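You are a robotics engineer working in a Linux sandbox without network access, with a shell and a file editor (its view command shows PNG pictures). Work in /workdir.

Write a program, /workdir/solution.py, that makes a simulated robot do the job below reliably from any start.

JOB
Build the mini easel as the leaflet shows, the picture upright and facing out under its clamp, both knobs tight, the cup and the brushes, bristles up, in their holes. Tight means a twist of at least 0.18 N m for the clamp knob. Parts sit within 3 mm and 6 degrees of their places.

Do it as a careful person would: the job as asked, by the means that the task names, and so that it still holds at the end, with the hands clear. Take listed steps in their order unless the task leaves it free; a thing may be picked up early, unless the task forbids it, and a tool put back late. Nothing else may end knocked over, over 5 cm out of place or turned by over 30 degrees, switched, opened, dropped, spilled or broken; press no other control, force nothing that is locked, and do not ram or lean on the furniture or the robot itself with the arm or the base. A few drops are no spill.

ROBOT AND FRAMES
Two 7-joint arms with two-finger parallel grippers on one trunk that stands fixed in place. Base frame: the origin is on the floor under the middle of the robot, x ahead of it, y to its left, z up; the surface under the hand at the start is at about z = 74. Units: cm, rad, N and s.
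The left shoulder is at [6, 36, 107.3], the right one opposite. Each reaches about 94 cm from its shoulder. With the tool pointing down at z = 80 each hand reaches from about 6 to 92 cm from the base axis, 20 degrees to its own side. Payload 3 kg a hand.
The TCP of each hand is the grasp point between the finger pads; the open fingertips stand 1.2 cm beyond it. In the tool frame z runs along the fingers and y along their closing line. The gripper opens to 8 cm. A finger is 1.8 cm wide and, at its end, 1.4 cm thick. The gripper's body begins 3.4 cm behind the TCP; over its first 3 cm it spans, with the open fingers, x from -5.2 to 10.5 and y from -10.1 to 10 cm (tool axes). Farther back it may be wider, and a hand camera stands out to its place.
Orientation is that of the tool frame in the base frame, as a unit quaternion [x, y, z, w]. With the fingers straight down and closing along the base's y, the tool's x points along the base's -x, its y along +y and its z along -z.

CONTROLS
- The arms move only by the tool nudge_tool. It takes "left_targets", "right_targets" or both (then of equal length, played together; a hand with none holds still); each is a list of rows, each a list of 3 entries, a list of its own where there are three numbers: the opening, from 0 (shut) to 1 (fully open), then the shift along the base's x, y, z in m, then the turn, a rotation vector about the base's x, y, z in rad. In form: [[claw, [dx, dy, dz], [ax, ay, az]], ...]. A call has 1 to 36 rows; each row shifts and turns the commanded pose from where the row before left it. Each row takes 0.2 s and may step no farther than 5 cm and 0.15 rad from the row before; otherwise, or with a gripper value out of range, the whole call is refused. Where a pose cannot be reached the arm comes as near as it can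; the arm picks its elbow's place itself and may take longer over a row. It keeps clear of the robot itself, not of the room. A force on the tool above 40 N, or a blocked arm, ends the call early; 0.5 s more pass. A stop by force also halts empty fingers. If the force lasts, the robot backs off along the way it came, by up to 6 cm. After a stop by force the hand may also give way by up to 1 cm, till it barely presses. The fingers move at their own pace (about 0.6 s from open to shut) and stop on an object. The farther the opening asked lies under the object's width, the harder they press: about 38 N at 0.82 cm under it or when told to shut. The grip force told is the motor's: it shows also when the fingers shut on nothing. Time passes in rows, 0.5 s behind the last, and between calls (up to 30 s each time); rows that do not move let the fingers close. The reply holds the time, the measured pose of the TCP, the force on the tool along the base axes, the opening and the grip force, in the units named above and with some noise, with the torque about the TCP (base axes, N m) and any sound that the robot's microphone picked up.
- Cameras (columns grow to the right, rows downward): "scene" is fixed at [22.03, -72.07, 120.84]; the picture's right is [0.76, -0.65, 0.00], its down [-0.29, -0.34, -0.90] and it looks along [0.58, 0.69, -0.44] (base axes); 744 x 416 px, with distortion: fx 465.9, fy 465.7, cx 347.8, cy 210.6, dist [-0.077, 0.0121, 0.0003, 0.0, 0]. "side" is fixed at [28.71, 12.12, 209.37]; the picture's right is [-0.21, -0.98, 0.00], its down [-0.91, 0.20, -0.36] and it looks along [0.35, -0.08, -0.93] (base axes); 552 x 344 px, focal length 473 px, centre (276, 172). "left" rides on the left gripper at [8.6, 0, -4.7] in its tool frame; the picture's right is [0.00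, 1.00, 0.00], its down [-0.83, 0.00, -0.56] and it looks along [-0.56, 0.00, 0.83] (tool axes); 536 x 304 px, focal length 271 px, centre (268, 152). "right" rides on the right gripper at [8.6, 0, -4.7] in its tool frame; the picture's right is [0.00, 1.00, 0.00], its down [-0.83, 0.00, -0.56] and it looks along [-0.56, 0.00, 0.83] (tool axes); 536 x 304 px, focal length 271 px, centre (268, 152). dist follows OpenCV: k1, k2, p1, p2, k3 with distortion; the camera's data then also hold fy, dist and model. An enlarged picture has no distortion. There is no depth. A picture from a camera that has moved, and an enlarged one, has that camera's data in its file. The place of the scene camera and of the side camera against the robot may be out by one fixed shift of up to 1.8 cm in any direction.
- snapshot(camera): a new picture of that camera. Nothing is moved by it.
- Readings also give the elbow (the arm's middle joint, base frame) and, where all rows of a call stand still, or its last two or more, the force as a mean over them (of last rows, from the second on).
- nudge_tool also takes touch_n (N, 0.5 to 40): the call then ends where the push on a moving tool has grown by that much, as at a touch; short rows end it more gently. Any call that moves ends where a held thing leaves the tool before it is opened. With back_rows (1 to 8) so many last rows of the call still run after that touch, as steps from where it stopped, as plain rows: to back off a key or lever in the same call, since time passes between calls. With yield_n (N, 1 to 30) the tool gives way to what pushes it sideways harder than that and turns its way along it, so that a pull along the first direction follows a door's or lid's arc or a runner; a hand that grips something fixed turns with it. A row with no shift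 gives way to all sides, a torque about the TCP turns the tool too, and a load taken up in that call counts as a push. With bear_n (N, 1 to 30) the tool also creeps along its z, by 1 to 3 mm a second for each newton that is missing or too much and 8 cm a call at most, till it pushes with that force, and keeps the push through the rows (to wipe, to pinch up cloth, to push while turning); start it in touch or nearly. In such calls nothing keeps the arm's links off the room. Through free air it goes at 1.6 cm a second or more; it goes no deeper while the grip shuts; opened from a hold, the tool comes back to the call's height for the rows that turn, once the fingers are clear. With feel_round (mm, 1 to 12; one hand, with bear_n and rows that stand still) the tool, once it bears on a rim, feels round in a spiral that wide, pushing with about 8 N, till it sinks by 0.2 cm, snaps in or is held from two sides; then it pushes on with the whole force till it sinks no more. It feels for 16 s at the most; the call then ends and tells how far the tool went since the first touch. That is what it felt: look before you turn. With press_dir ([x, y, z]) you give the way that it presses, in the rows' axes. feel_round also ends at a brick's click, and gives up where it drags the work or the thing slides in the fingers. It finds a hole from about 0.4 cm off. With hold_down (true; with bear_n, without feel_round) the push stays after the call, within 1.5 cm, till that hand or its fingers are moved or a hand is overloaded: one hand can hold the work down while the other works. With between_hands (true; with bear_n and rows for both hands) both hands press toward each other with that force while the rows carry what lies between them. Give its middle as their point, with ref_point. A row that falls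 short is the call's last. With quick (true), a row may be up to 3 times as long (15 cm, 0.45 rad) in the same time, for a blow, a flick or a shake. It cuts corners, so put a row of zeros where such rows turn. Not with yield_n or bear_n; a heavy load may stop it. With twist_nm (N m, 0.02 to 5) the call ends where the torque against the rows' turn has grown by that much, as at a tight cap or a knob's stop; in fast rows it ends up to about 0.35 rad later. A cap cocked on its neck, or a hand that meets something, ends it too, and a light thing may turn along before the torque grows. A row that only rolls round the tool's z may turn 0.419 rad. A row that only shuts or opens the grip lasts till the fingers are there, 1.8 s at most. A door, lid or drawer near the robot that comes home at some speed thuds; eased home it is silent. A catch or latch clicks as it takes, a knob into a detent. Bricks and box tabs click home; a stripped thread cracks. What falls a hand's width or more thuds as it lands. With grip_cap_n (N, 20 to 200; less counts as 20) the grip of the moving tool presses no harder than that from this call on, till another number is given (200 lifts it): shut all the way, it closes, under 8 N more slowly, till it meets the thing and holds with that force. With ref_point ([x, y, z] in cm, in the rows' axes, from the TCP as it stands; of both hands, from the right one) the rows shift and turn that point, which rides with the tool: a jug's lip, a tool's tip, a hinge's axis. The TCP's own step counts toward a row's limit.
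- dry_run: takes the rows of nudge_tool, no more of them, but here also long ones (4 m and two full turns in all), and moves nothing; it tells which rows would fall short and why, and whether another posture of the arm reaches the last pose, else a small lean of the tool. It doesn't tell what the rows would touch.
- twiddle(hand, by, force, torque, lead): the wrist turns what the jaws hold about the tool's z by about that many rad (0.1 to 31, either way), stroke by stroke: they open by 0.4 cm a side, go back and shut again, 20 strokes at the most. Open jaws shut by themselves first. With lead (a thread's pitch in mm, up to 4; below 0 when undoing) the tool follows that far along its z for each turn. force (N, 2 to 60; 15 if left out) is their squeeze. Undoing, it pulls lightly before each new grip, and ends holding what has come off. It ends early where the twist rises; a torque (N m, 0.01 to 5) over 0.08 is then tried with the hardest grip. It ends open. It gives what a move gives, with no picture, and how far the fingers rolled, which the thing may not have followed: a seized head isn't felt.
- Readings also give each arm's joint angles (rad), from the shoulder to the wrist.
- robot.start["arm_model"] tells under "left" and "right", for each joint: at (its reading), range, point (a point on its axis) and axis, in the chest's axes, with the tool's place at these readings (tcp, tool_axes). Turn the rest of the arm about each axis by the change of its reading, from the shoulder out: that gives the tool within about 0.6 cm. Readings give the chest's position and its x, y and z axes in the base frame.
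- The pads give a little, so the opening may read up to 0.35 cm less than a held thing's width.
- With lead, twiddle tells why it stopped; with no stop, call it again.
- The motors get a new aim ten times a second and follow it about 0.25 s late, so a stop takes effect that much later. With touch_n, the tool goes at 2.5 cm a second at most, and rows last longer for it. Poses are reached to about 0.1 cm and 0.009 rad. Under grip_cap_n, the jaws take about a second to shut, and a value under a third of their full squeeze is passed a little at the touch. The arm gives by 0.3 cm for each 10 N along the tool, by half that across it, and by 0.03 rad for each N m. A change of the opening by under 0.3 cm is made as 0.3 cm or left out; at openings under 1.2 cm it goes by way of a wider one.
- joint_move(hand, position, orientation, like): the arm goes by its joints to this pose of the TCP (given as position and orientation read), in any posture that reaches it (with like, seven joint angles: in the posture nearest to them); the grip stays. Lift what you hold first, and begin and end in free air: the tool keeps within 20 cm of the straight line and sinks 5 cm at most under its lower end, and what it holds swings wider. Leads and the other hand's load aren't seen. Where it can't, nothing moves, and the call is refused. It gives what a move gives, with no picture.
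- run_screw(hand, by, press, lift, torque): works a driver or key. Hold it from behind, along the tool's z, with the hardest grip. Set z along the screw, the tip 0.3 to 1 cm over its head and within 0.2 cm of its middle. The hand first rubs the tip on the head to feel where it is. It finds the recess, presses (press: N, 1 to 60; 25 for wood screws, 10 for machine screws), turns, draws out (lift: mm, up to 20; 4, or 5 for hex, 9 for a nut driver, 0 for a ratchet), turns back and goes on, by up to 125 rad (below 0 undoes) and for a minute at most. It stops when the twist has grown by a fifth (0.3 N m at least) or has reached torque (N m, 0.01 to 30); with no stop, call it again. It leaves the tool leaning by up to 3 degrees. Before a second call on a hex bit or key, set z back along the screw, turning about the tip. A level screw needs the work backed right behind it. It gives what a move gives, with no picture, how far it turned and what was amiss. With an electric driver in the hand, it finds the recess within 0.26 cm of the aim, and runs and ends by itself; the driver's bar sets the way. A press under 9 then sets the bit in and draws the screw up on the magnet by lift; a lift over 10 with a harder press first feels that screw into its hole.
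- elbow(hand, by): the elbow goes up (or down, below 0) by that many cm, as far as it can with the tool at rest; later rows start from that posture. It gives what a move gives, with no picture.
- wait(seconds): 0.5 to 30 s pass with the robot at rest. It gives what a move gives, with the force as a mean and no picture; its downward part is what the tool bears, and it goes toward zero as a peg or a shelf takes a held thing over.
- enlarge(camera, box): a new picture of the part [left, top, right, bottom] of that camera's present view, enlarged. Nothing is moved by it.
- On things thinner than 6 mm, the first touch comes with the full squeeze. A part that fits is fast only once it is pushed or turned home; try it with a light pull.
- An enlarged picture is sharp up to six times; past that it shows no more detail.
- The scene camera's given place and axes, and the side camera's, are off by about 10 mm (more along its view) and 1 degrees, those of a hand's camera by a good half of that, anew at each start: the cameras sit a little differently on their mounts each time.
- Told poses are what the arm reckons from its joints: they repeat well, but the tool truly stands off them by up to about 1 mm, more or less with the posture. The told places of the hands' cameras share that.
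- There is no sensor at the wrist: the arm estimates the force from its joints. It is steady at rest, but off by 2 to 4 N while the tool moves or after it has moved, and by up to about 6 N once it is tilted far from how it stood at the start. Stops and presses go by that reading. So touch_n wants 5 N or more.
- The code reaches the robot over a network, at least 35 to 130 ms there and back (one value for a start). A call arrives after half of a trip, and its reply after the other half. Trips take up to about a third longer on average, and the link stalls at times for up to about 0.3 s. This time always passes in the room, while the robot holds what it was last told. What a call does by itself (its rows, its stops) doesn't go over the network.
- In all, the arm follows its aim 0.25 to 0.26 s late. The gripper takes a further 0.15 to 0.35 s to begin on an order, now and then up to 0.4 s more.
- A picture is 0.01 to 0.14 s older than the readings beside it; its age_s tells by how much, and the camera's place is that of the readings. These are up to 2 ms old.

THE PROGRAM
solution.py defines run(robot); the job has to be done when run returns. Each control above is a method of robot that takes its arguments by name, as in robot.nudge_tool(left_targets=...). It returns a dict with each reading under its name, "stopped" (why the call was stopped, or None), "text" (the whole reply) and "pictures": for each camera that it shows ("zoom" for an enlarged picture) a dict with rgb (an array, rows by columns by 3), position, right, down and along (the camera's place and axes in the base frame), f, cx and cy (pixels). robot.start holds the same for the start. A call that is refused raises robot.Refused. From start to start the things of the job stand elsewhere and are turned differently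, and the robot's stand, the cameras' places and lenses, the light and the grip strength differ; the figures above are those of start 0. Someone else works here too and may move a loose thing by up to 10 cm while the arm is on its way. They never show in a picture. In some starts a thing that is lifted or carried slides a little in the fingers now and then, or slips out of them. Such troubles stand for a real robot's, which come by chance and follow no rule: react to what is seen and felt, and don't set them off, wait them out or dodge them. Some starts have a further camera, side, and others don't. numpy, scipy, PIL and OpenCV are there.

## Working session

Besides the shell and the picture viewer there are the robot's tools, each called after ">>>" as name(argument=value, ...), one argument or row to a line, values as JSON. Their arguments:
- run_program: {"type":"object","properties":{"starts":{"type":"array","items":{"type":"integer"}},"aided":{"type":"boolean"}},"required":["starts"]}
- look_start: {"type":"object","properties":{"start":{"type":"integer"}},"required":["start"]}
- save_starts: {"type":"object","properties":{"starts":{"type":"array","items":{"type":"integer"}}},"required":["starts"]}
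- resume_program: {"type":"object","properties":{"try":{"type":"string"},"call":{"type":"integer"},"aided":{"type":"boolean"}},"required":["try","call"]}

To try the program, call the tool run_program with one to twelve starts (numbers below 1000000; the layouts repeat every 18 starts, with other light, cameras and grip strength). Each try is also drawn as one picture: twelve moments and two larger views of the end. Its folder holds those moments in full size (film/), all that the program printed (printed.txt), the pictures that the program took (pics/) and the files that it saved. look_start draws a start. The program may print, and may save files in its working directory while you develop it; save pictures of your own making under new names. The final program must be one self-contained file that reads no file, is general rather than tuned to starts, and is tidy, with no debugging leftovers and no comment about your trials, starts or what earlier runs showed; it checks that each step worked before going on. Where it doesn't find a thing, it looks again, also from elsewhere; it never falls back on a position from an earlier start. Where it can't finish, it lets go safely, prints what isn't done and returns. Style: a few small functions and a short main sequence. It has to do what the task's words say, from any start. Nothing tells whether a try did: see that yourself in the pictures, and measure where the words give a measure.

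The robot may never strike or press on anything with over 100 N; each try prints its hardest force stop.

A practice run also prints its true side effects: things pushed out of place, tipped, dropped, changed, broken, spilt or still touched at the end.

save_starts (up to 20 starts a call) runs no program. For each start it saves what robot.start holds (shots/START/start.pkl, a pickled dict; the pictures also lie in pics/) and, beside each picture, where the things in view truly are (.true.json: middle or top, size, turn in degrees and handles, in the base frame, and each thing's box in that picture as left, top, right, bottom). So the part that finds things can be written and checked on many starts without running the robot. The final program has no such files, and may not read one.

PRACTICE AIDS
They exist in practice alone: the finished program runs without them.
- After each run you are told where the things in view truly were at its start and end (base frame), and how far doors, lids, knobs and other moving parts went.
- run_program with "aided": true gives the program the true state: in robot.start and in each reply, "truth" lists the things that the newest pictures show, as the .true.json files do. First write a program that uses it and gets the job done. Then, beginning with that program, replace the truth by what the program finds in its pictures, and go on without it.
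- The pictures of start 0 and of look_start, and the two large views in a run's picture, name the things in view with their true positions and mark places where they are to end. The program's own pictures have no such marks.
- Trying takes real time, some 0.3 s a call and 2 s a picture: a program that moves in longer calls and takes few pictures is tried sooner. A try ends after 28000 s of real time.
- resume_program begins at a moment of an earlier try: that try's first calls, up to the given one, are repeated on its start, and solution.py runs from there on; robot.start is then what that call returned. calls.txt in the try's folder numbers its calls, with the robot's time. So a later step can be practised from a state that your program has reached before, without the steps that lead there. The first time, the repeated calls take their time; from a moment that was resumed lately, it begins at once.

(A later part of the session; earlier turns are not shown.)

>>> run_program(
  starts=[128,129,130,131,132,133,134,135,136,137,138,139],
)

```text
start 128: the program ran to its end; ended at 1819 s after 965 calls; force stops 0; side effects: none; picture: runs/065_start128/film.png
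truly, at the start (base frame, cm): easel base middle [49.5, 8.2, 76.7], turned -85.0 degrees; easel post middle [57.6, 44.0, 85.7], turned -76.0 degrees; spacer block middle [34.4, -4.3, 75.1], turned -88.0 degrees; stubby brush middle [60.2, 33.8, 81.1], turned -76.0 degrees; easel post middle [59.0, 38.7, 85.7], turned -76.0 degrees; spacer block middle [66.0, 19.6, 75.1], turned -120.0 degrees; stubby brush middle [61.2, 29.4, 81.1], turned -76.0 degrees; canvas ledge middle [41.4, 34.8, 74.9], turned 171.0 degrees; posy canvas middle [61.0, -20.9, 80.1], turned -89.0 degrees; canvas clamp middle [47.6, -19.2, 74.8], turned -116.0 degrees; top rail middle [32.4, -20.9, 74.6], turned 128.0 degrees; dipping cup middle [36.2, 25.8, 76.4], turned 90.0 degrees; clamp knob middle [63.6, 1.3, 74.9], turned -50.0 degrees; clamp knob middle [64.9, -5.0, 74.9], turned 171.0 degrees; canvas holder middle [61.0, -20.9, 75.3], turned -89.0 degrees; easel leaflet middle [80.9, -24.8, 87.3], turned -97.0 degrees
truly, at the end (base frame, cm): easel base middle [58.1, 4.0, 76.7], turned -89.0 degrees; easel post middle [63.0, -1.9, 86.8], turned 1.0 degrees; spacer block middle [61.8, -1.9, 80.2], turned 1.0 degrees; stubby brush middle [51.9, 11.8, 82.1], turned -179.0 degrees; easel post middle [62.8, 10.0, 86.8], turned -179.0 degrees; spacer block middle [61.6, 10.1, 80.2], turned 1.0 degrees; stubby brush middle [52.0, 7.3, 82.1], turned 31.0 degrees; canvas ledge middle [61.1, 4.0, 82.4], turned -89.0 degrees; posy canvas middle [61.5, 3.9, 88.2], turned -89.0 degrees; canvas clamp middle [63.3, 4.1, 93.8], turned -89.0 degrees; top rail middle [64.8, 4.1, 96.6], turned 91.0 degrees; dipping cup middle [52.2, -2.4, 77.8], turned 120.0 degrees; clamp knob middle [64.8, 10.1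, 98.2], turned 153.0 degrees; clamp knob middle [65.1, -1.8, 98.2], turned -150.0 degrees; parts holder middle [59.4, 36.7, 75.5], turned -76.0 degrees
Trying again: the left hand did not arrive: stopped in row 6 (left hand): the held thing left the tool; the commanded pose is now the measured one.
Trying again: the left hand did not arrive: stopped in row 9 (left hand): the held thing left the tool; the commanded pose is now the measured one.

start 129: the program ran to its end; ended at 1484 s after 703 calls; force stops 0; side effects: none; picture: runs/065_start129/film.png
truly, at the start (base frame, cm): easel base middle [62.2, -11.7, 76.7], turned 16.0 degrees; easel post middle [66.1, 27.4, 85.7], turned -88.0 degrees; spacer block middle [39.3, 19.2, 75.1], turned -116.0 degrees; stubby brush middle [66.4, 16.9, 81.1], turned -88.0 degrees; easel post middle [66.3, 21.9, 85.7], turned -88.0 degrees; spacer block middle [44.0, 8.9, 75.1], turned 153.0 degrees; stubby brush middle [66.6, 12.4, 81.1], turned -88.0 degrees; canvas ledge middle [44.3, 34.8, 74.9], turned -96.0 degrees; posy canvas middle [68.6, -36.6, 80.1], turned -94.0 degrees; canvas clamp middle [57.0, -34.7, 74.8], turned -93.0 degrees; top rail middle [40.2, -33.8, 74.6], turned 71.0 degrees; dipping cup middle [44.4, -0.2, 76.4], turned -89.0 degrees; clamp knob middle [82.1, -4.8, 74.9], turned 96.0 degrees; clamp knob middle [49.7, 10.1, 74.9], turned 83.0 degrees; parts holder middle [66.3, 19.9, 75.5], turned -88.0 degrees; canvas holder middle [68.6, -36.6, 75.3], turned -94.0 degrees
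truly, at the end (base frame, cm): easel base middle [58.0, -8.2, 76.7], turned -90.0 degrees; easel post middle [62.7, -14.2, 86.8], turned -1.0 degrees; spacer block middle [61.6, -2.2, 80.2], turned -180.0 degrees; stubby brush middle [52.0, -0.2, 82.1], turned -179.0 degrees; easel post middle [62.7, -2.2, 86.8], turned 179.0 degrees; spacer block middle [61.6, -14.2, 80.2], turned 90.0 degrees; stubby brush middle [52.1, -4.7, 82.1], turned -60.0 degrees; canvas ledge middle [61.0, -8.2, 82.4], turned -90.0 degrees; posy canvas middle [61.3, -8.3, 88.2], turned -90.0 degrees; canvas clamp middle [63.1, -8.2, 93.8], turned -90.0 degrees; top rail middle [64.6, -8.2, 96.6], turned 90.0 degrees; dipping cup middle [52.1, -14.4, 77.8], turned -89.0 degrees; clamp knob middle [64.8, -14.2, 98.2], turned -101.0 degrees; clamp knob middle [64.8, -2.2, 98.2], turned 38.0 degrees

start 130: the program ran to its end; ended at 1453 s after 737 calls; force stops 0; side effects: none; picture: runs/065_start130/film.png
truly, at the start (base frame, cm): easel base middle [66.8, 2.5, 76.7], turned 103.0 degrees; easel post middle [71.4, 32.6, 85.7], turned -121.0 degrees; spacer block middle [45.3, 7.3, 75.1], turned 28.0 degrees; stubby brush middle [66.0, 23.5, 81.1], turned -121.0 degrees; easel post middle [68.6, 27.8, 85.7], turned -121.0 degrees; spacer block middle [55.5, 28.5, 75.1], turned 43.0 degrees; stubby brush middle [63.7, 19.7, 81.1], turned -121.0 degrees; canvas ledge middle [47.0, 39.5, 74.9], turned 153.0 degrees; posy canvas middle [65.8, -28.1, 80.1], turned -92.0 degrees; canvas clamp middle [50.6, -27.6, 74.8], turned -5.0 degrees; top rail middle [38.7, -8.8, 74.6], turned 83.0 degrees; dipping cup middle [49.3, 17.5, 76.4], turned -116.0 degrees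; clamp knob middle [51.9, -10.3, 74.9], turned 95.0 degrees; clamp knob middle [43.5, 25.4, 74.9], turned -54.0 degrees; parts holder middle [67.6, 26.1, 75.5], turned -121.0 degrees; canvas holder middle [65.8, -28.1, 75.3], turned -92.0 degrees
truly, at the end (base frame, cm): easel base middle [57.9, -3.9, 76.7], turned -91.0 degrees; easel post middle [62.6, -9.9, 86.8], turned -1.0 degrees; spacer block middle [61.4, -9.9, 80.2], turned -91.0 degrees; stubby brush middle [52.0, 4.2, 82.1], turned 149.0 degrees; easel post middle [62.7, 2.1, 86.8], turned 179.0 degrees; spacer block middle [61.5, 2.1, 80.2], turned 89.0 degrees; stubby brush middle [51.9, -0.3, 82.1], turned -150.0 degrees; canvas ledge middle [60.8, -3.9, 82.4], turned -91.0 degrees; posy canvas middle [61.2, -3.8, 88.2], turned -90.0 degrees; canvas clamp middle [63.1, -3.9, 93.8], turned -90.0 degrees; top rail middle [64.5, -4.0, 96.6], turned 90.0 degrees; dipping cup middle [51.9, -10.1, 77.8], turned -147.0 degrees; clamp knob middle [64.6, -10.0, 98.2], turned 113.0 degrees; clamp knob middle [64.7, 2.1, 98.2], turned -141.0 degrees

start 131: the program ran to its end; ended at 1524 s after 749 calls; force stops 0; side effects: none; picture: runs/065_start131/film.png
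truly, at the start (base frame, cm): easel base middle [68.0, 18.3, 76.7], turned -178.0 degrees; easel post middle [78.0, 48.2, 85.7], turned -85.0 degrees; spacer block middle [50.3, 17.5, 75.1], turned -108.0 degrees; stubby brush middle [78.9, 37.7, 81.1], turned -85.0 degrees; easel post middle [78.5, 42.7, 85.7], turned -85.0 degrees; spacer block middle [43.7, 36.8, 75.1], turned -141.0 degrees; stubby brush middle [79.3, 33.2, 81.1], turned -85.0 degrees; canvas ledge middle [58.3, 40.4, 74.9], turned 77.0 degrees; posy canvas middle [70.9, -14.9, 80.1], turned -90.0 degrees; canvas clamp middle [61.6, -13.0, 74.8], turned -90.0 degrees; top rail middle [51.1, -22.3, 74.6], turned 99.0 degrees; dipping cup middle [72.1, 4.9, 76.4], turned 64.0 degrees; clamp knob middle [60.0, 4.5, 74.9], turned 83.0 degrees; clamp knob middle [45.5, 29.5, 74.9], turned -157.0 degrees; canvas holder middle [70.9, -14.9, 75.3], turned -90.0 degrees; easel leaflet middle [89.5, -20.5, 87.3], turned -93.0 degrees
truly, at the end (base frame, cm): easel base middle [54.1, 14.0, 76.7], turned -90.0 degrees; easel post middle [58.8, 8.1, 86.8], turned -1.0 degrees; spacer block middle [57.7, 8.1, 80.2], turned -90.0 degrees; stubby brush middle [48.1, 22.1, 82.1], turned -179.0 degrees; easel post middle [58.9, 20.0, 86.8], turned 179.0 degrees; spacer block middle [57.7, 20.0, 80.2], turned 180.0 degrees; stubby brush middle [48.2, 17.5, 82.1], turned -27.0 degrees; canvas ledge middle [57.1, 14.0, 82.4], turned -90.0 degrees; posy canvas middle [57.4, 13.9, 88.2], turned -90.0 degrees; canvas clamp middle [59.3, 14.0, 93.8], turned -90.0 degrees; top rail middle [60.8, 14.0, 96.6], turned 90.0 degrees; dipping cup middle [48.1, 7.9, 77.8], turned 125.0 degrees; clamp knob middle [60.9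, 8.1, 98.2], turned 83.0 degrees; clamp knob middle [60.9, 20.0, 98.2], turned -178.0 degrees

start 132: the program ran to its end; ended at 1515 s after 730 calls; force stops 0; side effects: none; picture: runs/065_start132/film.png
truly, at the start (base frame, cm): easel base middle [61.4, 14.6, 76.7], turned -92.0 degrees; easel post middle [69.4, 50.0, 85.7], turned -67.0 degrees; spacer block middle [75.4, 20.5, 75.1], turned -121.0 degrees; stubby brush middle [73.6, 40.4, 81.1], turned -67.0 degrees; easel post middle [71.6, 45.0, 85.7], turned -67.0 degrees; spacer block middle [45.5, 11.7, 75.1], turned -107.0 degrees; stubby brush middle [75.4, 36.3, 81.1], turned -67.0 degrees; canvas ledge middle [45.9, 52.2, 74.9], turned 88.0 degrees; posy canvas middle [67.8, -17.3, 80.1], turned -118.0 degrees; canvas clamp middle [56.9, -15.3, 74.8], turned -90.0 degrees; top rail middle [42.5, -15.8, 74.6], turned 129.0 degrees; dipping cup middle [45.7, -1.1, 76.4], turned 132.0 degrees; clamp knob middle [42.6, 40.1, 74.9], turned -64.0 degrees; clamp knob middle [59.1, 34.2, 74.9], turned -73.0 degrees; canvas holder middle [67.8, -17.3, 75.3], turned -118.0 degrees; easel leaflet middle [87.4, -21.7, 87.3], turned -83.0 degrees
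truly, at the end (base frame, cm): easel base middle [54.2, 14.0, 76.7], turned -90.0 degrees; easel post middle [59.0, 8.0, 86.8], turned -1.0 degrees; spacer block middle [57.8, 20.0, 80.2], turned -90.0 degrees; stubby brush middle [48.2, 22.0, 82.1], turned 180.0 degrees; easel post middle [59.0, 20.0, 86.8], turned 180.0 degrees; spacer block middle [57.8, 8.0, 80.2], turned 90.0 degrees; stubby brush middle [48.2, 17.5, 82.1], turned -30.0 degrees; canvas ledge middle [57.2, 14.0, 82.4], turned -90.0 degrees; posy canvas middle [57.6, 14.0, 88.2], turned -90.0 degrees; canvas clamp middle [59.5, 14.0, 93.8], turned -90.0 degrees; top rail middle [60.9, 14.0, 96.6], turned 90.0 degrees; dipping cup middle [48.2, 7.8, 77.8], turned 102.0 degrees; clamp knob middle [61.1, 20.0, 98.2], turned -104.0 degrees; clamp knob middle [61.1, 8.0, 98.2], turned -140.0 degrees

start 133: the program ran to its end; ended at 1455 s after 721 calls; force stops 0; side effects: none; picture: runs/065_start133/film.png
truly, at the start (base frame, cm): easel base middle [75.0, -2.8, 76.7], turned 179.0 degrees; easel post middle [79.3, 28.0, 85.7], turned -66.0 degrees; spacer block middle [50.8, 15.0, 75.1], turned 35.0 degrees; stubby brush middle [83.5, 18.4, 81.1], turned -66.0 degrees; easel post middle [81.5, 23.0, 85.7], turned -66.0 degrees; spacer block middle [44.3, 6.9, 75.1], turned -131.0 degrees; stubby brush middle [85.3, 14.3, 81.1], turned -66.0 degrees; canvas ledge middle [62.7, 24.5, 74.9], turned -107.0 degrees; posy canvas middle [75.4, -30.5, 80.1], turned -90.0 degrees; canvas clamp middle [61.8, -30.0, 74.8], turned -76.0 degrees; top rail middle [52.6, -22.7, 74.6], turned 91.0 degrees; dipping cup middle [51.7, -9.2, 76.4], turned 71.0 degrees; clamp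 knob middle [54.9, 28.6, 74.9], turned -91.0 degrees; clamp knob middle [54.5, 0.3, 74.9], turned 68.0 degrees; parts holder middle [82.3, 21.2, 75.5], turned -66.0 degrees; canvas holder middle [75.4, -30.5, 75.3], turned -90.0 degrees
truly, at the end (base frame, cm): easel base middle [58.2, 0.1, 76.7], turned -91.0 degrees; easel post middle [62.9, -5.9, 86.8], turned -1.0 degrees; spacer block middle [61.9, 6.1, 80.2], turned 89.0 degrees; stubby brush middle [52.4, 8.2, 82.1], turned -91.0 degrees; easel post middle [63.1, 6.0, 86.8], turned 179.0 degrees; spacer block middle [61.7, -5.9, 80.2], turned 89.0 degrees; stubby brush middle [52.3, 3.7, 82.1], turned -2.0 degrees; canvas ledge middle [61.2, 0.1, 82.4], turned -91.0 degrees; posy canvas middle [61.6, 0.1, 88.2], turned -91.0 degrees; canvas clamp middle [63.5, 0.1, 93.8], turned -91.0 degrees; top rail middle [65.0, 0.0, 96.6], turned 89.0 degrees; dipping cup middle [52.1, -6.0, 77.8], turned 41.0 degrees; clamp knob middle [65.2, 6.0, 98.2], turned 149.0 degrees; clamp knob middle [65.0, -6.0, 98.2], turned 111.0 degrees

start 134: the program ran to its end; ended at 2081 s after 1208 calls; force stops 0; side effects: none; picture: runs/065_start134/film.png
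truly, at the start (base frame, cm): easel base middle [64.3, -7.6, 76.7], turned -21.0 degrees; easel post middle [73.6, 23.7, 85.7], turned -61.0 degrees; spacer block middle [38.5, 5.7, 75.1], turned 176.0 degrees; stubby brush middle [78.6, 14.4, 81.1], turned -61.0 degrees; easel post middle [76.2, 18.8, 85.7], turned -61.0 degrees; spacer block middle [48.3, -7.9, 75.1], turned 99.0 degrees; stubby brush middle [80.8, 10.5, 81.1], turned -61.0 degrees; canvas ledge middle [56.7, 16.9, 74.9], turned 136.0 degrees; posy canvas middle [67.5, -33.1, 80.1], turned -99.0 degrees; canvas clamp middle [57.7, -32.6, 74.8], turned 90.0 degrees; top rail middle [44.1, -33.2, 74.6], turned -131.0 degrees; dipping cup middle [39.3, -6.2, 76.4], turned 100.0 degrees; clamp knob middle [53.1, 31.6, 74.9], turned 68.0 degrees; clamp knob middle [43.0, -16.7, 74.9], turned -144.0 degrees; canvas holder middle [67.5, -33.1, 75.3], turned -99.0 degrees; parts holder middle [77.2, 17.1, 75.5], turned -61.0 degrees
truly, at the end (base frame, cm): easel base middle [58.0, -4.2, 76.7], turned -90.0 degrees; easel post middle [62.8, -10.2, 86.8], turned 0.0 degrees; spacer block middle [61.6, 1.9, 80.2], turned -90.0 degrees; stubby brush middle [78.6, 14.4, 81.1], turned -61.0 degrees; easel post middle [62.8, 1.9, 86.8], turned -180.0 degrees; spacer block middle [61.6, -10.1, 80.2], turned -91.0 degrees; stubby brush middle [80.8, 10.5, 81.1], turned -61.0 degrees; canvas ledge middle [61.0, -4.1, 82.4], turned -90.0 degrees; posy canvas middle [75.0, -9.5, 74.8], turned -94.0 degrees; canvas clamp middle [57.7, -32.6, 74.8], turned 90.0 degrees; top rail middle [44.1, -33.2, 74.6], turned -131.0 degrees; dipping cup middle [39.3, -6.2, 76.4], turned 100.0 degrees; clamp knob middle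 [53.1, 31.6, 74.9], turned 68.0 degrees; clamp knob middle [43.0, -16.7, 74.9], turned -144.0 degrees
Trying again: the fingers missed the spacer.
Trying again: the right hand did not arrive: stopped in row 6 (right hand): the held thing left the tool; the commanded pose is now the measured one.
Trying again: no hand can bring the canvas to its place.
Trying again: no hand can bring the canvas to its place.
Trying again: no hand can bring the canvas to its place.
Trying again: no hand can bring the canvas to its place.
Trying again: no hand can bring the canvas to its place.
Stopped: no hand can bring the canvas to its place. Not in place: canvas, clamp, rail, knob, knob, cup, brush, brush

start 135: the program ran to its end; ended at 2839 s after 1671 calls; force stops 0; side effects: none; picture: runs/065_start135/film.png
truly, at the start (base frame, cm): easel base middle [71.2, 6.8, 76.7], turned -179.0 degrees; easel post middle [80.9, 35.5, 85.7], turned -86.0 degrees; spacer block middle [44.2, 4.0, 75.1], turned 66.0 degrees; stubby brush middle [81.6, 25.0, 81.1], turned -86.0 degrees; easel post middle [81.3, 30.0, 85.7], turned -86.0 degrees; spacer block middle [65.8, 37.6, 75.1], turned 62.0 degrees; stubby brush middle [81.9, 20.5, 81.1], turned -86.0 degrees; canvas ledge middle [48.4, 37.5, 74.9], turned 56.0 degrees; posy canvas middle [73.1, -19.3, 80.1], turned -115.0 degrees; canvas clamp middle [55.6, -18.5, 74.8], turned -87.0 degrees; top rail middle [47.2, -9.9, 74.6], turned -101.0 degrees; dipping cup middle [69.3, 26.2, 76.4], turned -147.0 degrees; clamp knob middle [48.7, 14.6, 74.9], turned 60.0 degrees; clamp knob middle [57.1, -5.8, 74.9], turned -25.0 degrees; canvas holder middle [73.1, -19.3, 75.3], turned -115.0 degrees; parts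 holder middle [81.4, 28.0, 75.5], turned -86.0 degrees
truly, at the end (base frame, cm): easel base middle [50.0, 14.1, 76.7], turned -90.0 degrees; easel post middle [54.8, 8.1, 86.8], turned 0.0 degrees; spacer block middle [53.6, 8.1, 80.2], turned 0.0 degrees; stubby brush middle [43.9, 22.1, 82.1], turned -176.0 degrees; easel post middle [54.7, 20.1, 86.8], turned 180.0 degrees; spacer block middle [53.5, 20.1, 80.2], turned 91.0 degrees; stubby brush middle [43.9, 17.5, 82.1], turned 0.0 degrees; canvas ledge middle [52.9, 14.1, 82.4], turned -89.0 degrees; posy canvas middle [53.3, 12.3, 88.2], turned -89.0 degrees; canvas clamp middle [55.2, 14.1, 93.8], turned -90.0 degrees; top rail middle [56.6, 14.1, 96.6], turned -89.0 degrees; dipping cup middle [44.0, 7.8, 77.8], turned -70.0 degrees; clamp knob middle [56.7, 20.1, 98.2], turned 40.0 degrees; clamp knob middle [56.8, 8.1, 98.2], turned -33.0 degrees
Trying again: the clamp does not go in.
Trying again: the left hand did not arrive: stopped in row 4 (left hand): the held thing left the tool; the commanded pose is now the measured one.
Trying again: the left hand did not arrive: stopped in row 1 (left hand): the held thing left the tool; the commanded pose is now the measured one.

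start 136: the program ran to its end; ended at 1621 s after 832 calls; force stops 0; side effects: none; picture: runs/065_start136/film.png
truly, at the start (base frame, cm): easel base middle [79.8, -2.5, 76.7], turned -179.0 degrees; easel post middle [79.1, 26.0, 85.7], turned -75.0 degrees; spacer block middle [55.8, 18.3, 75.1], turned -73.0 degrees; stubby brush middle [81.8, 15.8, 81.1], turned -75.0 degrees; easel post middle [80.5, 20.6, 85.7], turned -75.0 degrees; spacer block middle [54.3, 25.2, 75.1], turned 64.0 degrees; stubby brush middle [82.9, 11.5, 81.1], turned -75.0 degrees; canvas ledge middle [63.7, 5.5, 74.9], turned -100.0 degrees; posy canvas middle [75.1, -23.9, 80.1], turned -114.0 degrees; canvas clamp middle [55.0, -45.0, 74.8], turned -108.0 degrees; top rail middle [54.5, -10.3, 74.6], turned 80.0 degrees; dipping cup middle [47.3, -7.2, 76.4], turned 91.0 degrees; clamp knob middle [41.9, 8.9, 74.9], turned 49.0 degrees; clamp knob middle [63.4, -12.7, 74.9], turned -137.0 degrees; parts holder middle [81.0, 18.7, 75.5], turned -75.0 degrees; canvas holder middle [75.1, -23.9, 75.3], turned -114.0 degrees
truly, at the end (base frame, cm): easel base middle [58.0, 4.2, 76.7], turned -90.0 degrees; easel post middle [62.7, -1.9, 86.8], turned -2.0 degrees; spacer block middle [61.6, -1.9, 80.2], turned -1.0 degrees; stubby brush middle [52.2, 12.2, 82.1], turned -60.0 degrees; easel post middle [62.8, 10.1, 86.8], turned 178.0 degrees; spacer block middle [61.6, 10.2, 80.2], turned -1.0 degrees; stubby brush middle [52.1, 7.8, 82.1], turned 30.0 degrees; canvas ledge middle [61.0, 4.1, 82.4], turned -90.0 degrees; posy canvas middle [61.3, 4.1, 88.2], turned -90.0 degrees; canvas clamp middle [63.2, 4.1, 93.8], turned -90.0 degrees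; top rail middle [64.6, 4.1, 96.6], turned 90.0 degrees; dipping cup middle [52.0, -1.9, 77.8], turned 90.0 degrees; clamp knob middle [64.8, 10.1, 98.2], turned 43.0 degrees; clamp knob middle [64.7, -1.9, 98.2], turned -143.0 degrees
Trying again: the fingers met something at the clamp.

start 137: the program ran to its end; ended at 1458 s after 707 calls; force stops 0; side effects: none; picture: runs/065_start137/film.png
truly, at the start (base frame, cm): easel base middle [66.9, 3.3, 76.7], turned 25.0 degrees; easel post middle [77.7, 39.1, 85.7], turned -109.0 degrees; spacer block middle [43.3, 16.9, 75.1], turned 176.0 degrees; stubby brush middle [74.2, 29.2, 81.1], turned -109.0 degrees; easel post middle [75.9, 33.9, 85.7], turned -109.0 degrees; spacer block middle [43.6, 24.0, 75.1], turned -56.0 degrees; stubby brush middle [72.8, 25.0, 81.1], turned -109.0 degrees; canvas ledge middle [51.5, 32.5, 74.9], turned -90.0 degrees; posy canvas middle [65.8, -22.7, 80.1], turned -85.0 degrees; canvas clamp middle [57.3, -24.1, 74.8], turned -87.0 degrees; top rail middle [41.2, -15.4, 74.6], turned -105.0 degrees; dipping cup middle [73.8, -15.1, 76.4], turned 85.0 degrees; clamp knob middle [39.3, 10.9, 74.9], turned 36.0 degrees; clamp knob middle [49.9, -3.5, 74.9], turned -153.0 degrees; parts holder middle [75.2, 32.0, 75.5], turned -109.0 degrees; canvas holder middle [65.8, -22.7, 75.3], turned -85.0 degrees
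truly, at the end (base frame, cm): easel base middle [58.1, 3.8, 76.7], turned -90.0 degrees; easel post middle [62.8, -2.2, 86.8], turned 179.0 degrees; spacer block middle [61.7, -2.2, 80.2], turned 180.0 degrees; stubby brush middle [52.1, 11.9, 82.1], turned 149.0 degrees; easel post middle [62.8, 9.8, 86.8], turned 179.0 degrees; spacer block middle [61.7, 9.8, 80.2], turned 1.0 degrees; stubby brush middle [52.2, 7.4, 82.1], turned -30.0 degrees; canvas ledge middle [61.1, 3.9, 82.4], turned -90.0 degrees; posy canvas middle [61.4, 3.8, 88.2], turned -90.0 degrees; canvas clamp middle [63.3, 3.8, 93.8], turned -90.0 degrees; top rail middle [64.7, 3.8, 96.6], turned -90.0 degrees; dipping cup middle [52.2, -2.3, 77.8], turned -6.0 degrees; clamp knob middle [64.9, 9.8, 98.2], turned -69.0 degrees; clamp knob middle [64.9, -2.2, 98.2], turned -141.0 degrees

start 138: the program ran to its end; ended at 1613 s after 823 calls; force stops 0; side effects: none; picture: runs/065_start138/film.png
truly, at the start (base frame, cm): easel base middle [58.2, -3.7, 76.7], turned 37.0 degrees; easel post middle [65.0, 29.0, 85.7], turned -58.0 degrees; spacer block middle [29.3, -3.3, 75.1], turned 151.0 degrees; stubby brush middle [70.5, 20.1, 81.1], turned -58.0 degrees; easel post middle [67.8, 24.3, 85.7], turned -58.0 degrees; spacer block middle [39.0, 17.1, 75.1], turned 129.0 degrees; stubby brush middle [72.8, 16.3, 81.1], turned -58.0 degrees; canvas ledge middle [43.9, 38.0, 74.9], turned 29.0 degrees; posy canvas middle [56.8, -25.6, 80.1], turned -116.0 degrees; canvas clamp middle [34.0, -31.2, 74.8], turned -96.0 degrees; top rail middle [44.1, -39.3, 74.6], turned -92.0 degrees; dipping cup middle [33.5, -15.3, 76.4], turned 62.0 degrees; clamp knob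 middle [35.5, -7.8, 74.9], turned 157.0 degrees; clamp knob middle [40.4, 6.5, 74.9], turned -85.0 degrees; parts holder middle [68.9, 22.6, 75.5], turned -58.0 degrees; canvas holder middle [56.8, -25.6, 75.3], turned -116.0 degrees
truly, at the end (base frame, cm): easel base middle [58.1, -4.0, 76.7], turned -90.0 degrees; easel post middle [62.8, -10.0, 86.8], turned -1.0 degrees; spacer block middle [61.6, -10.0, 80.2], turned 89.0 degrees; stubby brush middle [52.2, 4.1, 82.1], turned -60.0 degrees; easel post middle [62.8, 2.0, 86.8], turned 178.0 degrees; spacer block middle [61.7, 2.0, 80.2], turned 90.0 degrees; stubby brush middle [52.1, -0.5, 82.1], turned -1.0 degrees; canvas ledge middle [61.0, -4.0, 82.4], turned -90.0 degrees; posy canvas middle [61.4, -3.9, 88.2], turned -90.0 degrees; canvas clamp middle [63.2, -4.0, 93.8], turned -90.0 degrees; top rail middle [64.7, -4.1, 96.6], turned -90.0 degrees; dipping cup middle [52.0, -10.2, 77.8], turned 121.0 degrees; clamp knob middle [64.8, -10.0, 98.2], turned -169.0 degrees; clamp knob middle [64.9, 2.0, 98.2], turned 163.0 degrees
Trying again: the right hand did not arrive: stopped in row 4 (right hand): the held thing left the tool; the commanded pose is now the measured one.

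start 139: the program ran to its end; ended at 1449 s after 717 calls; force stops 0; side effects: none; picture: runs/065_start139/film.png
truly, at the start (base frame, cm): easel base middle [73.4, 7.3, 76.7], turned 82.0 degrees; easel post middle [75.6, 41.9, 85.7], turned -81.0 degrees; spacer block middle [58.9, 23.2, 75.1], turned -31.0 degrees; stubby brush middle [77.2, 31.5, 81.1], turned -81.0 degrees; easel post middle [76.4, 36.5, 85.7], turned -81.0 degrees; spacer block middle [47.4, 29.2, 75.1], turned 4.0 degrees; stubby brush middle [77.9, 27.1, 81.1], turned -81.0 degrees; canvas ledge middle [57.1, 40.5, 74.9], turned 24.0 degrees; posy canvas middle [75.5, -13.2, 80.1], turned -75.0 degrees; canvas clamp middle [64.2, -20.6, 74.8], turned -91.0 degrees; top rail middle [51.4, -29.4, 74.6], turned 72.0 degrees; dipping cup middle [46.3, 5.6, 76.4], turned 168.0 degrees; clamp knob middle [66.1, 24.5, 74.9], turned 170.0 degrees; clamp knob middle [44.9, -10.1, 74.9], turned 81.0 degrees; canvas holder middle [75.5, -13.2, 75.3], turned -75.0 degrees; parts holder middle [76.7, 34.5, 75.5], turned -81.0 degrees
truly, at the end (base frame, cm): easel base middle [58.0, 3.9, 76.7], turned -90.0 degrees; easel post middle [62.7, -2.0, 86.8], turned -1.0 degrees; spacer block middle [61.6, -2.0, 80.2], turned 90.0 degrees; stubby brush middle [52.0, 12.0, 82.1], turned -179.0 degrees; easel post middle [62.7, 9.9, 86.8], turned 179.0 degrees; spacer block middle [61.5, 10.0, 80.2], turned 0.0 degrees; stubby brush middle [52.0, 7.4, 82.1], turned -29.0 degrees; canvas ledge middle [60.9, 4.0, 82.4], turned -90.0 degrees; posy canvas middle [61.3, 3.9, 88.2], turned -90.0 degrees; canvas clamp middle [63.1, 4.0, 93.8], turned -90.0 degrees; top rail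 middle [64.6, 3.9, 96.6], turned 90.0 degrees; dipping cup middle [52.0, -2.3, 77.8], turned 148.0 degrees; clamp knob middle [64.7, 9.9, 98.2], turned 2.0 degrees; clamp knob middle [64.8, -2.0, 98.2], turned 118.0 degrees
```

View /workdir/runs/065_start134/film.png

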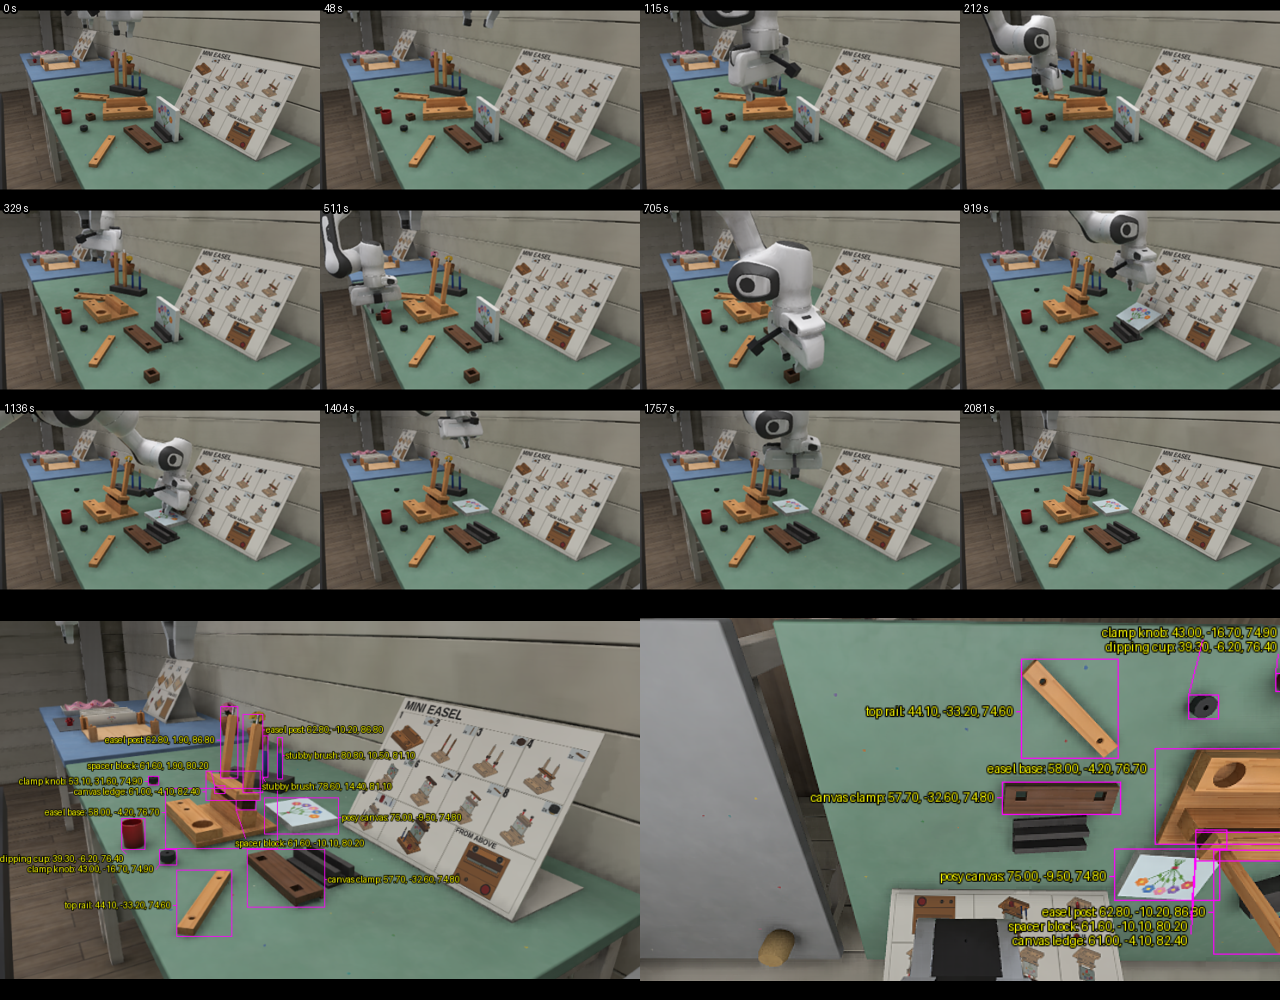

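View /workdir/runs/065_start135/film.png

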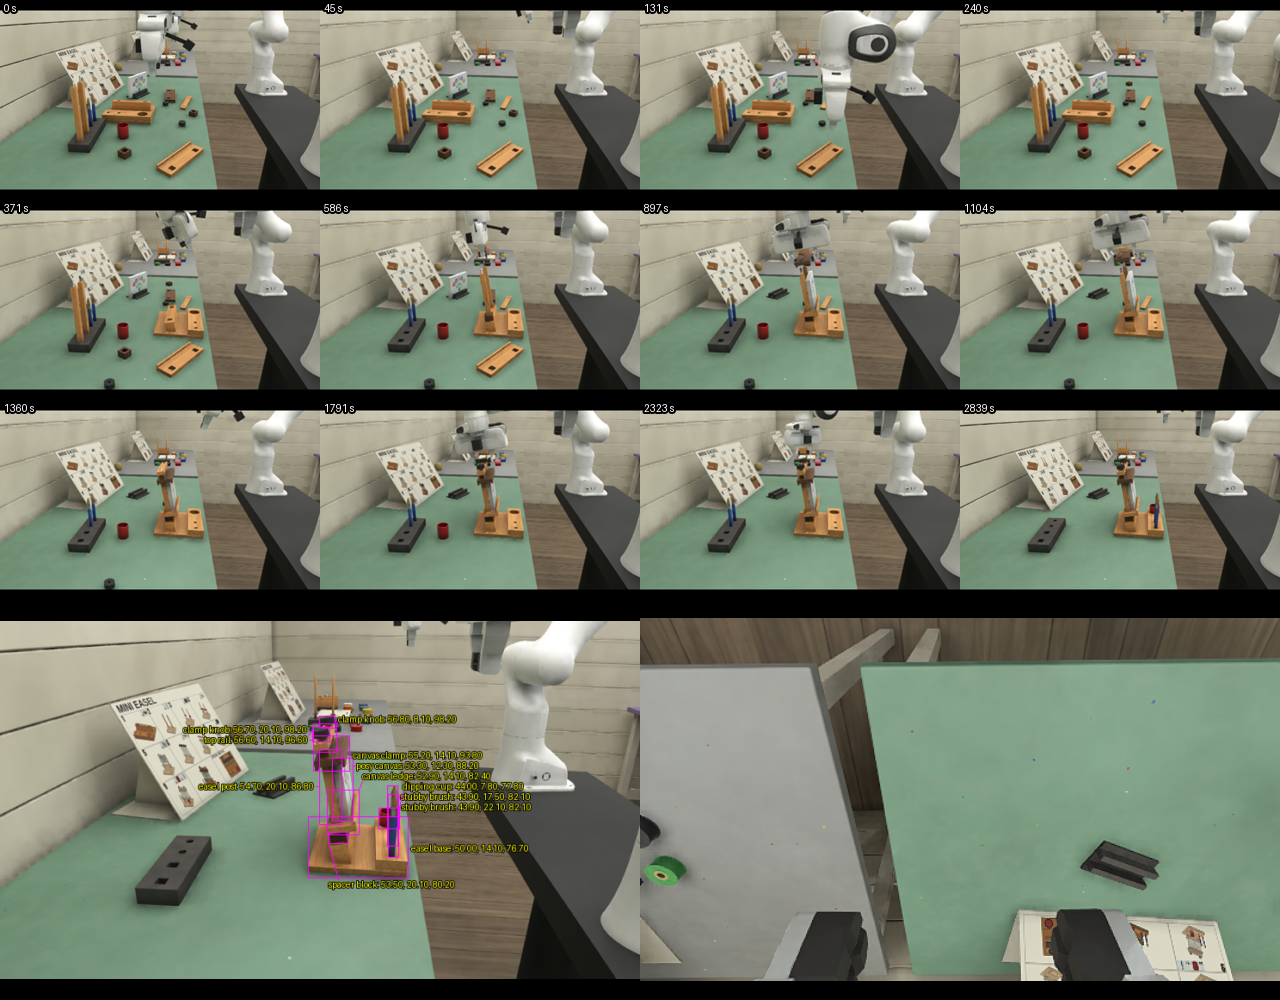

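```bash
cd /workdir; ls runs/065_start134 runs/065_start134/film; ls runs/065_start134/pics | wc -l; grep -n "held thing" runs/065_start134/calls.txt runs/065_start135/calls.txt | cut -c1-250; head -5 runs/065_start134/calls.txt | cut -c1-250
```

```text
runs/065_start134:
calls.txt
film
film.png
pics
printed.txt
solution.py

runs/065_start134/film:
00_0s.png
01_48s.png
02_115s.png
03_212s.png
04_329s.png
05_511s.png
06_705s.png
07_919s.png
08_1136s.png
09_1404s.png
10_1757s.png
11_2081s.png
508
1 1.4 s nudge_tool
2 2.8 s nudge_tool
3 3.8 s elbow
4 6.8 s nudge_tool
5 7.9 s wait
```

```bash
cd /workdir && cat mont.py; ls runs/065_start135/pics | grep png | awk 'NR>95 && NR<150' | tr '\n' ' '; awk '$2>740 && $2<1200' runs/065_start135/calls.txt | awk '{printf "%s:%s:%s ", $1, int($2), substr($4,1,3)}' | cut -c1-4000
```

```text
import sys, cv2, numpy as np
def mont(files, cols, out, scale=1.0, labels=None):
    ims=[cv2.imread(f) if isinstance(f,str) else f for f in files]
    ims=[cv2.resize(i,None,fx=scale,fy=scale,interpolation=cv2.INTER_AREA if scale<1 else cv2.INTER_CUBIC) for i in ims]
    h=max(i.shape[0] for i in ims); w=max(i.shape[1] for i in ims)
    rows=(len(ims)+cols-1)//cols
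    M=np.zeros((rows*h,cols*w,3),np.uint8)
    for k,i in enumerate(ims):
        r,c=divmod(k,cols); M[r*h:r*h+i.shape[0],c*w:c*w+i.shape[1]]=i
        if labels: cv2.putText(M,str(labels[k]),(c*w+4,r*h+16),cv2.FONT_HERSHEY_SIMPLEX,0.55,(0,255,255),1,cv2.LINE_AA)
    cv2.imwrite(out,M)
if __name__=="__main__":
    out=sys.argv[1]; cols=int(sys.argv[2]); sc=float(sys.argv[3]); fs=sys.argv[4:]
    mont(fs,cols,out,sc,[f.split('/')[-1][:-4] if 'runs' in f else f for f in fs])
1322_zoom.png 1330_zoom.png 1331_zoom.png 1343_right.png 1347_right.png 1351_right.png 1355_right.png 1359_right.png 1363_right.png 1370_left.png 1374_left.png 1378_left.png 1382_left.png 1386_left.png 138_zoom.png 1390_left.png 1397_zoom.png 1401_zoom.png 1405_zoom.png 1409_zoom.png 1414_zoom.png 1418_zoom.png 1426_zoom.png 1433_zoom.png 1434_zoom.png 1449_left.png 1453_left.png 1457_left.png 1461_left.png 1465_left.png 1469_left.png 146_zoom.png 1476_right.png 147_zoom.png 1480_right.png 1484_right.png 1488_right.png 1492_right.png 1496_right.png 1505_zoom.png 1509_zoom.png 1513_zoom.png 1517_zoom.png 1521_zoom.png 1525_zoom.png 1533_zoom.png 1540_zoom.png 1541_zoom.png 1553_right.png 1558_right.png 1562_right.png 1566_right.png 1570_right.png 1574_right.png 465:740:nud 466:742:wai 467:742:nud 468:744:nud 469:745:elb 470:751:nud 471:752:wai 472:752:enl 473:753:elb 474:755:nud 475:756:wai 476:757:enl 477:757:elb 478:760:nud 479:761:wai 480:761:enl 481:762:elb 482:768:nud 483:769:wai 484:769:nud 485:770:elb 486:778:nud 487:779:nud 488:780:wai 489:780:enl 490:782:nud 491:786:nud 492:787:nud 493:790:nud 494:791:nud 495:792:wai 496:792:enl 497:792:enl 498:795:elb 499:801:nud 500:802:wai 501:802:enl 502:802:enl 503:802:enl 504:804:nud 505:805:wai 506:805:enl 507:806:enl 508:806:enl 509:807:nud 510:809:wai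 511:810:nud 512:811:wai 513:812:nud 514:813:wai 515:815:nud 516:816:wai 517:817:nud 518:818:wai 519:819:nud 520:820:wai 521:821:nud 522:822:wai 523:824:nud 524:825:wai 525:826:nud 526:827:wai 527:828:nud 528:829:wai 529:831:nud 530:832:wai 531:833:nud 532:834:wai 533:835:nud 534:836:wai 535:837:nud 536:838:wai 537:840:nud 538:841:wai 539:842:nud 540:843:wai 541:844:nud 542:845:wai 543:846:nud 544:847:wai 545:849:nud 546:850:wai 547:851:nud 548:852:wai 549:853:nud 550:854:wai 551:855:nud 552:856:wai 553:858:nud 554:859:wai 555:861:nud 556:862:wai 557:863:nud 558:864:wai 559:865:nud 560:866:wai 561:867:nud 562:868:wai 563:870:nud 564:871:wai 565:872:nud 566:873:wai 567:876:nud 568:877:wai 569:877:enl 570:877:enl 571:879:elb 572:881:nud 573:882:wai 574:882:enl 575:882:enl 576:883:enl 577:884:nud 578:885:wai 579:885:enl 580:886:enl 581:886:enl 582:887:nud 583:888:wai 584:890:nud 585:891:wai 586:892:nud 587:893:wai 588:895:nud 589:896:wai 590:897:nud 591:898:wai 592:899:nud 593:900:wai 594:901:nud 595:902:wai 596:904:nud 597:905:wai 598:906:nud 599:907:wai 600:908:nud 601:909:wai 602:910:nud 603:911:wai 604:913:nud 605:914:wai 606:914:nud 607:915:wai 608:917:nud 609:918:wai 610:919:nud 611:920:wai 612:922:nud 613:923:wai 614:923:nud 615:924:wai 616:926:nud 617:927:wai 618:928:nud 619:929:wai 620:931:nud 621:932:wai 622:932:nud 623:933:wai 624:934:nud 625:935:wai 626:937:nud 627:938:wai 628:939:nud 629:940:wai 630:941:nud 631:942:wai 632:943:nud 633:944:wai 634:946:nud 635:947:wai 636:948:nud 637:949:wai 638:951:nud 639:952:wai 640:953:nud 641:954:wai 642:954:enl 643:954:enl 644:958:nud 645:959:wai 646:959:enl 647:959:enl 648:959:enl 649:961:nud 650:962:wai 651:962:enl 652:962:enl 653:964:nud 654:965:wai 655:966:nud 656:967:wai 657:969:nud 658:970:wai 659:971:nud 660:972:wai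 661:973:nud 662:974:wai 663:975:nud 664:976:wai 665:977:nud 666:978:wai 667:980:nud 668:981:wai 669:982:nud 670:983:wai 671:984:nud 672:985:wai 673:986:nud 674:987:wai 675:988:nud 676:989:wai 677:990:nud 678:991:wai 679:992:nud 680:993:wai 681:995:nud 682:996:wai 683:997:nud 684:998:wai 685:999:nud 686:1000:wai 687:1001:nud 688:1002:wai 689:1003:nud 690:1004:wai 691:1006:nud 692:1007:wai 693:1008:nud 694:1009:wai 695:1010:nud 696:1011:wai 697:1012:nud 698:1013:wai 699:1015:nud 700:1016:wai 701:1016:nud 702:1017:wai 703:1019:nud 704:1020:wai 705:1021:nud 706:1022:wai 707:1024:nud 708:1025:wai 709:1026:nud 710:1027:wai 711:1029:nud 712:1030:wai 713:1030:enl 714:1030:enl 715:1033:nud 716:1034:wai 717:1035:enl 718:1035:enl 719:1035:enl 720:1036:nud 721:1038:wai 722:1038:enl 723:1038:enl 724:1039:nud 725:1040:wai 726:1042:nud 727:1043:wai 728:1044:nud 729:1045:wai 730:1047:nud 731:1048:wai 732:1048:nud 733:1050:wai 734:1051:nud 735:1052:wai 736:1053:nud 737:1054:wai 738:1056:nud 739:1057:wai 740:1058:nud 741:1059:wai 742:1060:nud 743:1061:wai 744:1063:nud 745:1064:wai 746:1065:nud 747:1066:wai 748:1067:nud 749:1068:wai 750:1069:nud 751:1070:wai 752:1072:nud 753:1073:wai 754:1074:nud 755:1075:wai 756:1076:nud 757:1077:wai 758:1078:nud 759:1079:wai 760:1081:nud 761:1082:wai 762:1083:nud 763:1084:wai 764:1085:nud 765:1086:wai 766:1087:nud 767:1088:wai 768:1090:nud 769:1091:wai 770:1092:nud 771:1093:wai 772:1094:nud 773:1095:wai 774:1096:nud 775:1097:wai 776:1099:nud 777:1100:wai 778:1101:nud 779:1102:wai 780:1104:nud 781:1105:wai 782:1106:wai 783:1108:nud 784:1109:nud 785:1110:wai 786:1111:wai 787:1112:nud 788:1117:elb 789:1123:
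```

```bash
cd /workdir && P=runs/065_start135/pics; ls $P | grep png | awk -F_ '$1>430 && $1<600' | tr '\n' ' '; python3 mont.py /tmp/m.png 3 0.8 $(ls $P/*.png | awk -F'[/_]' '$(NF-1)>455 && $(NF-1)<512' | grep -v "scene\|side" | tail -15)
```

```text
431_zoom.png 432_zoom.png 433_zoom.png 436_zoom.png 437_zoom.png 438_zoom.png 451_zoom.png 459_zoom.png 467_zoom.png 468_zoom.png 472_zoom.png 473_zoom.png 474_zoom.png 477_zoom.png 481_zoom.png 482_zoom.png 485_zoom.png 486_zoom.png 487_zoom.png 490_zoom.png 495_zoom.png 496_zoom.png 499_zoom.png 500_zoom.png 501_zoom.png 504_zoom.png 505_zoom.png 506_zoom.png 518_zoom.png 522_zoom.png 526_zoom.png 536_zoom.png 543_zoom.png 544_zoom.png 548_zoom.png 549_zoom.png 550_zoom.png 553_zoom.png 554_zoom.png 555_zoom.png 
```

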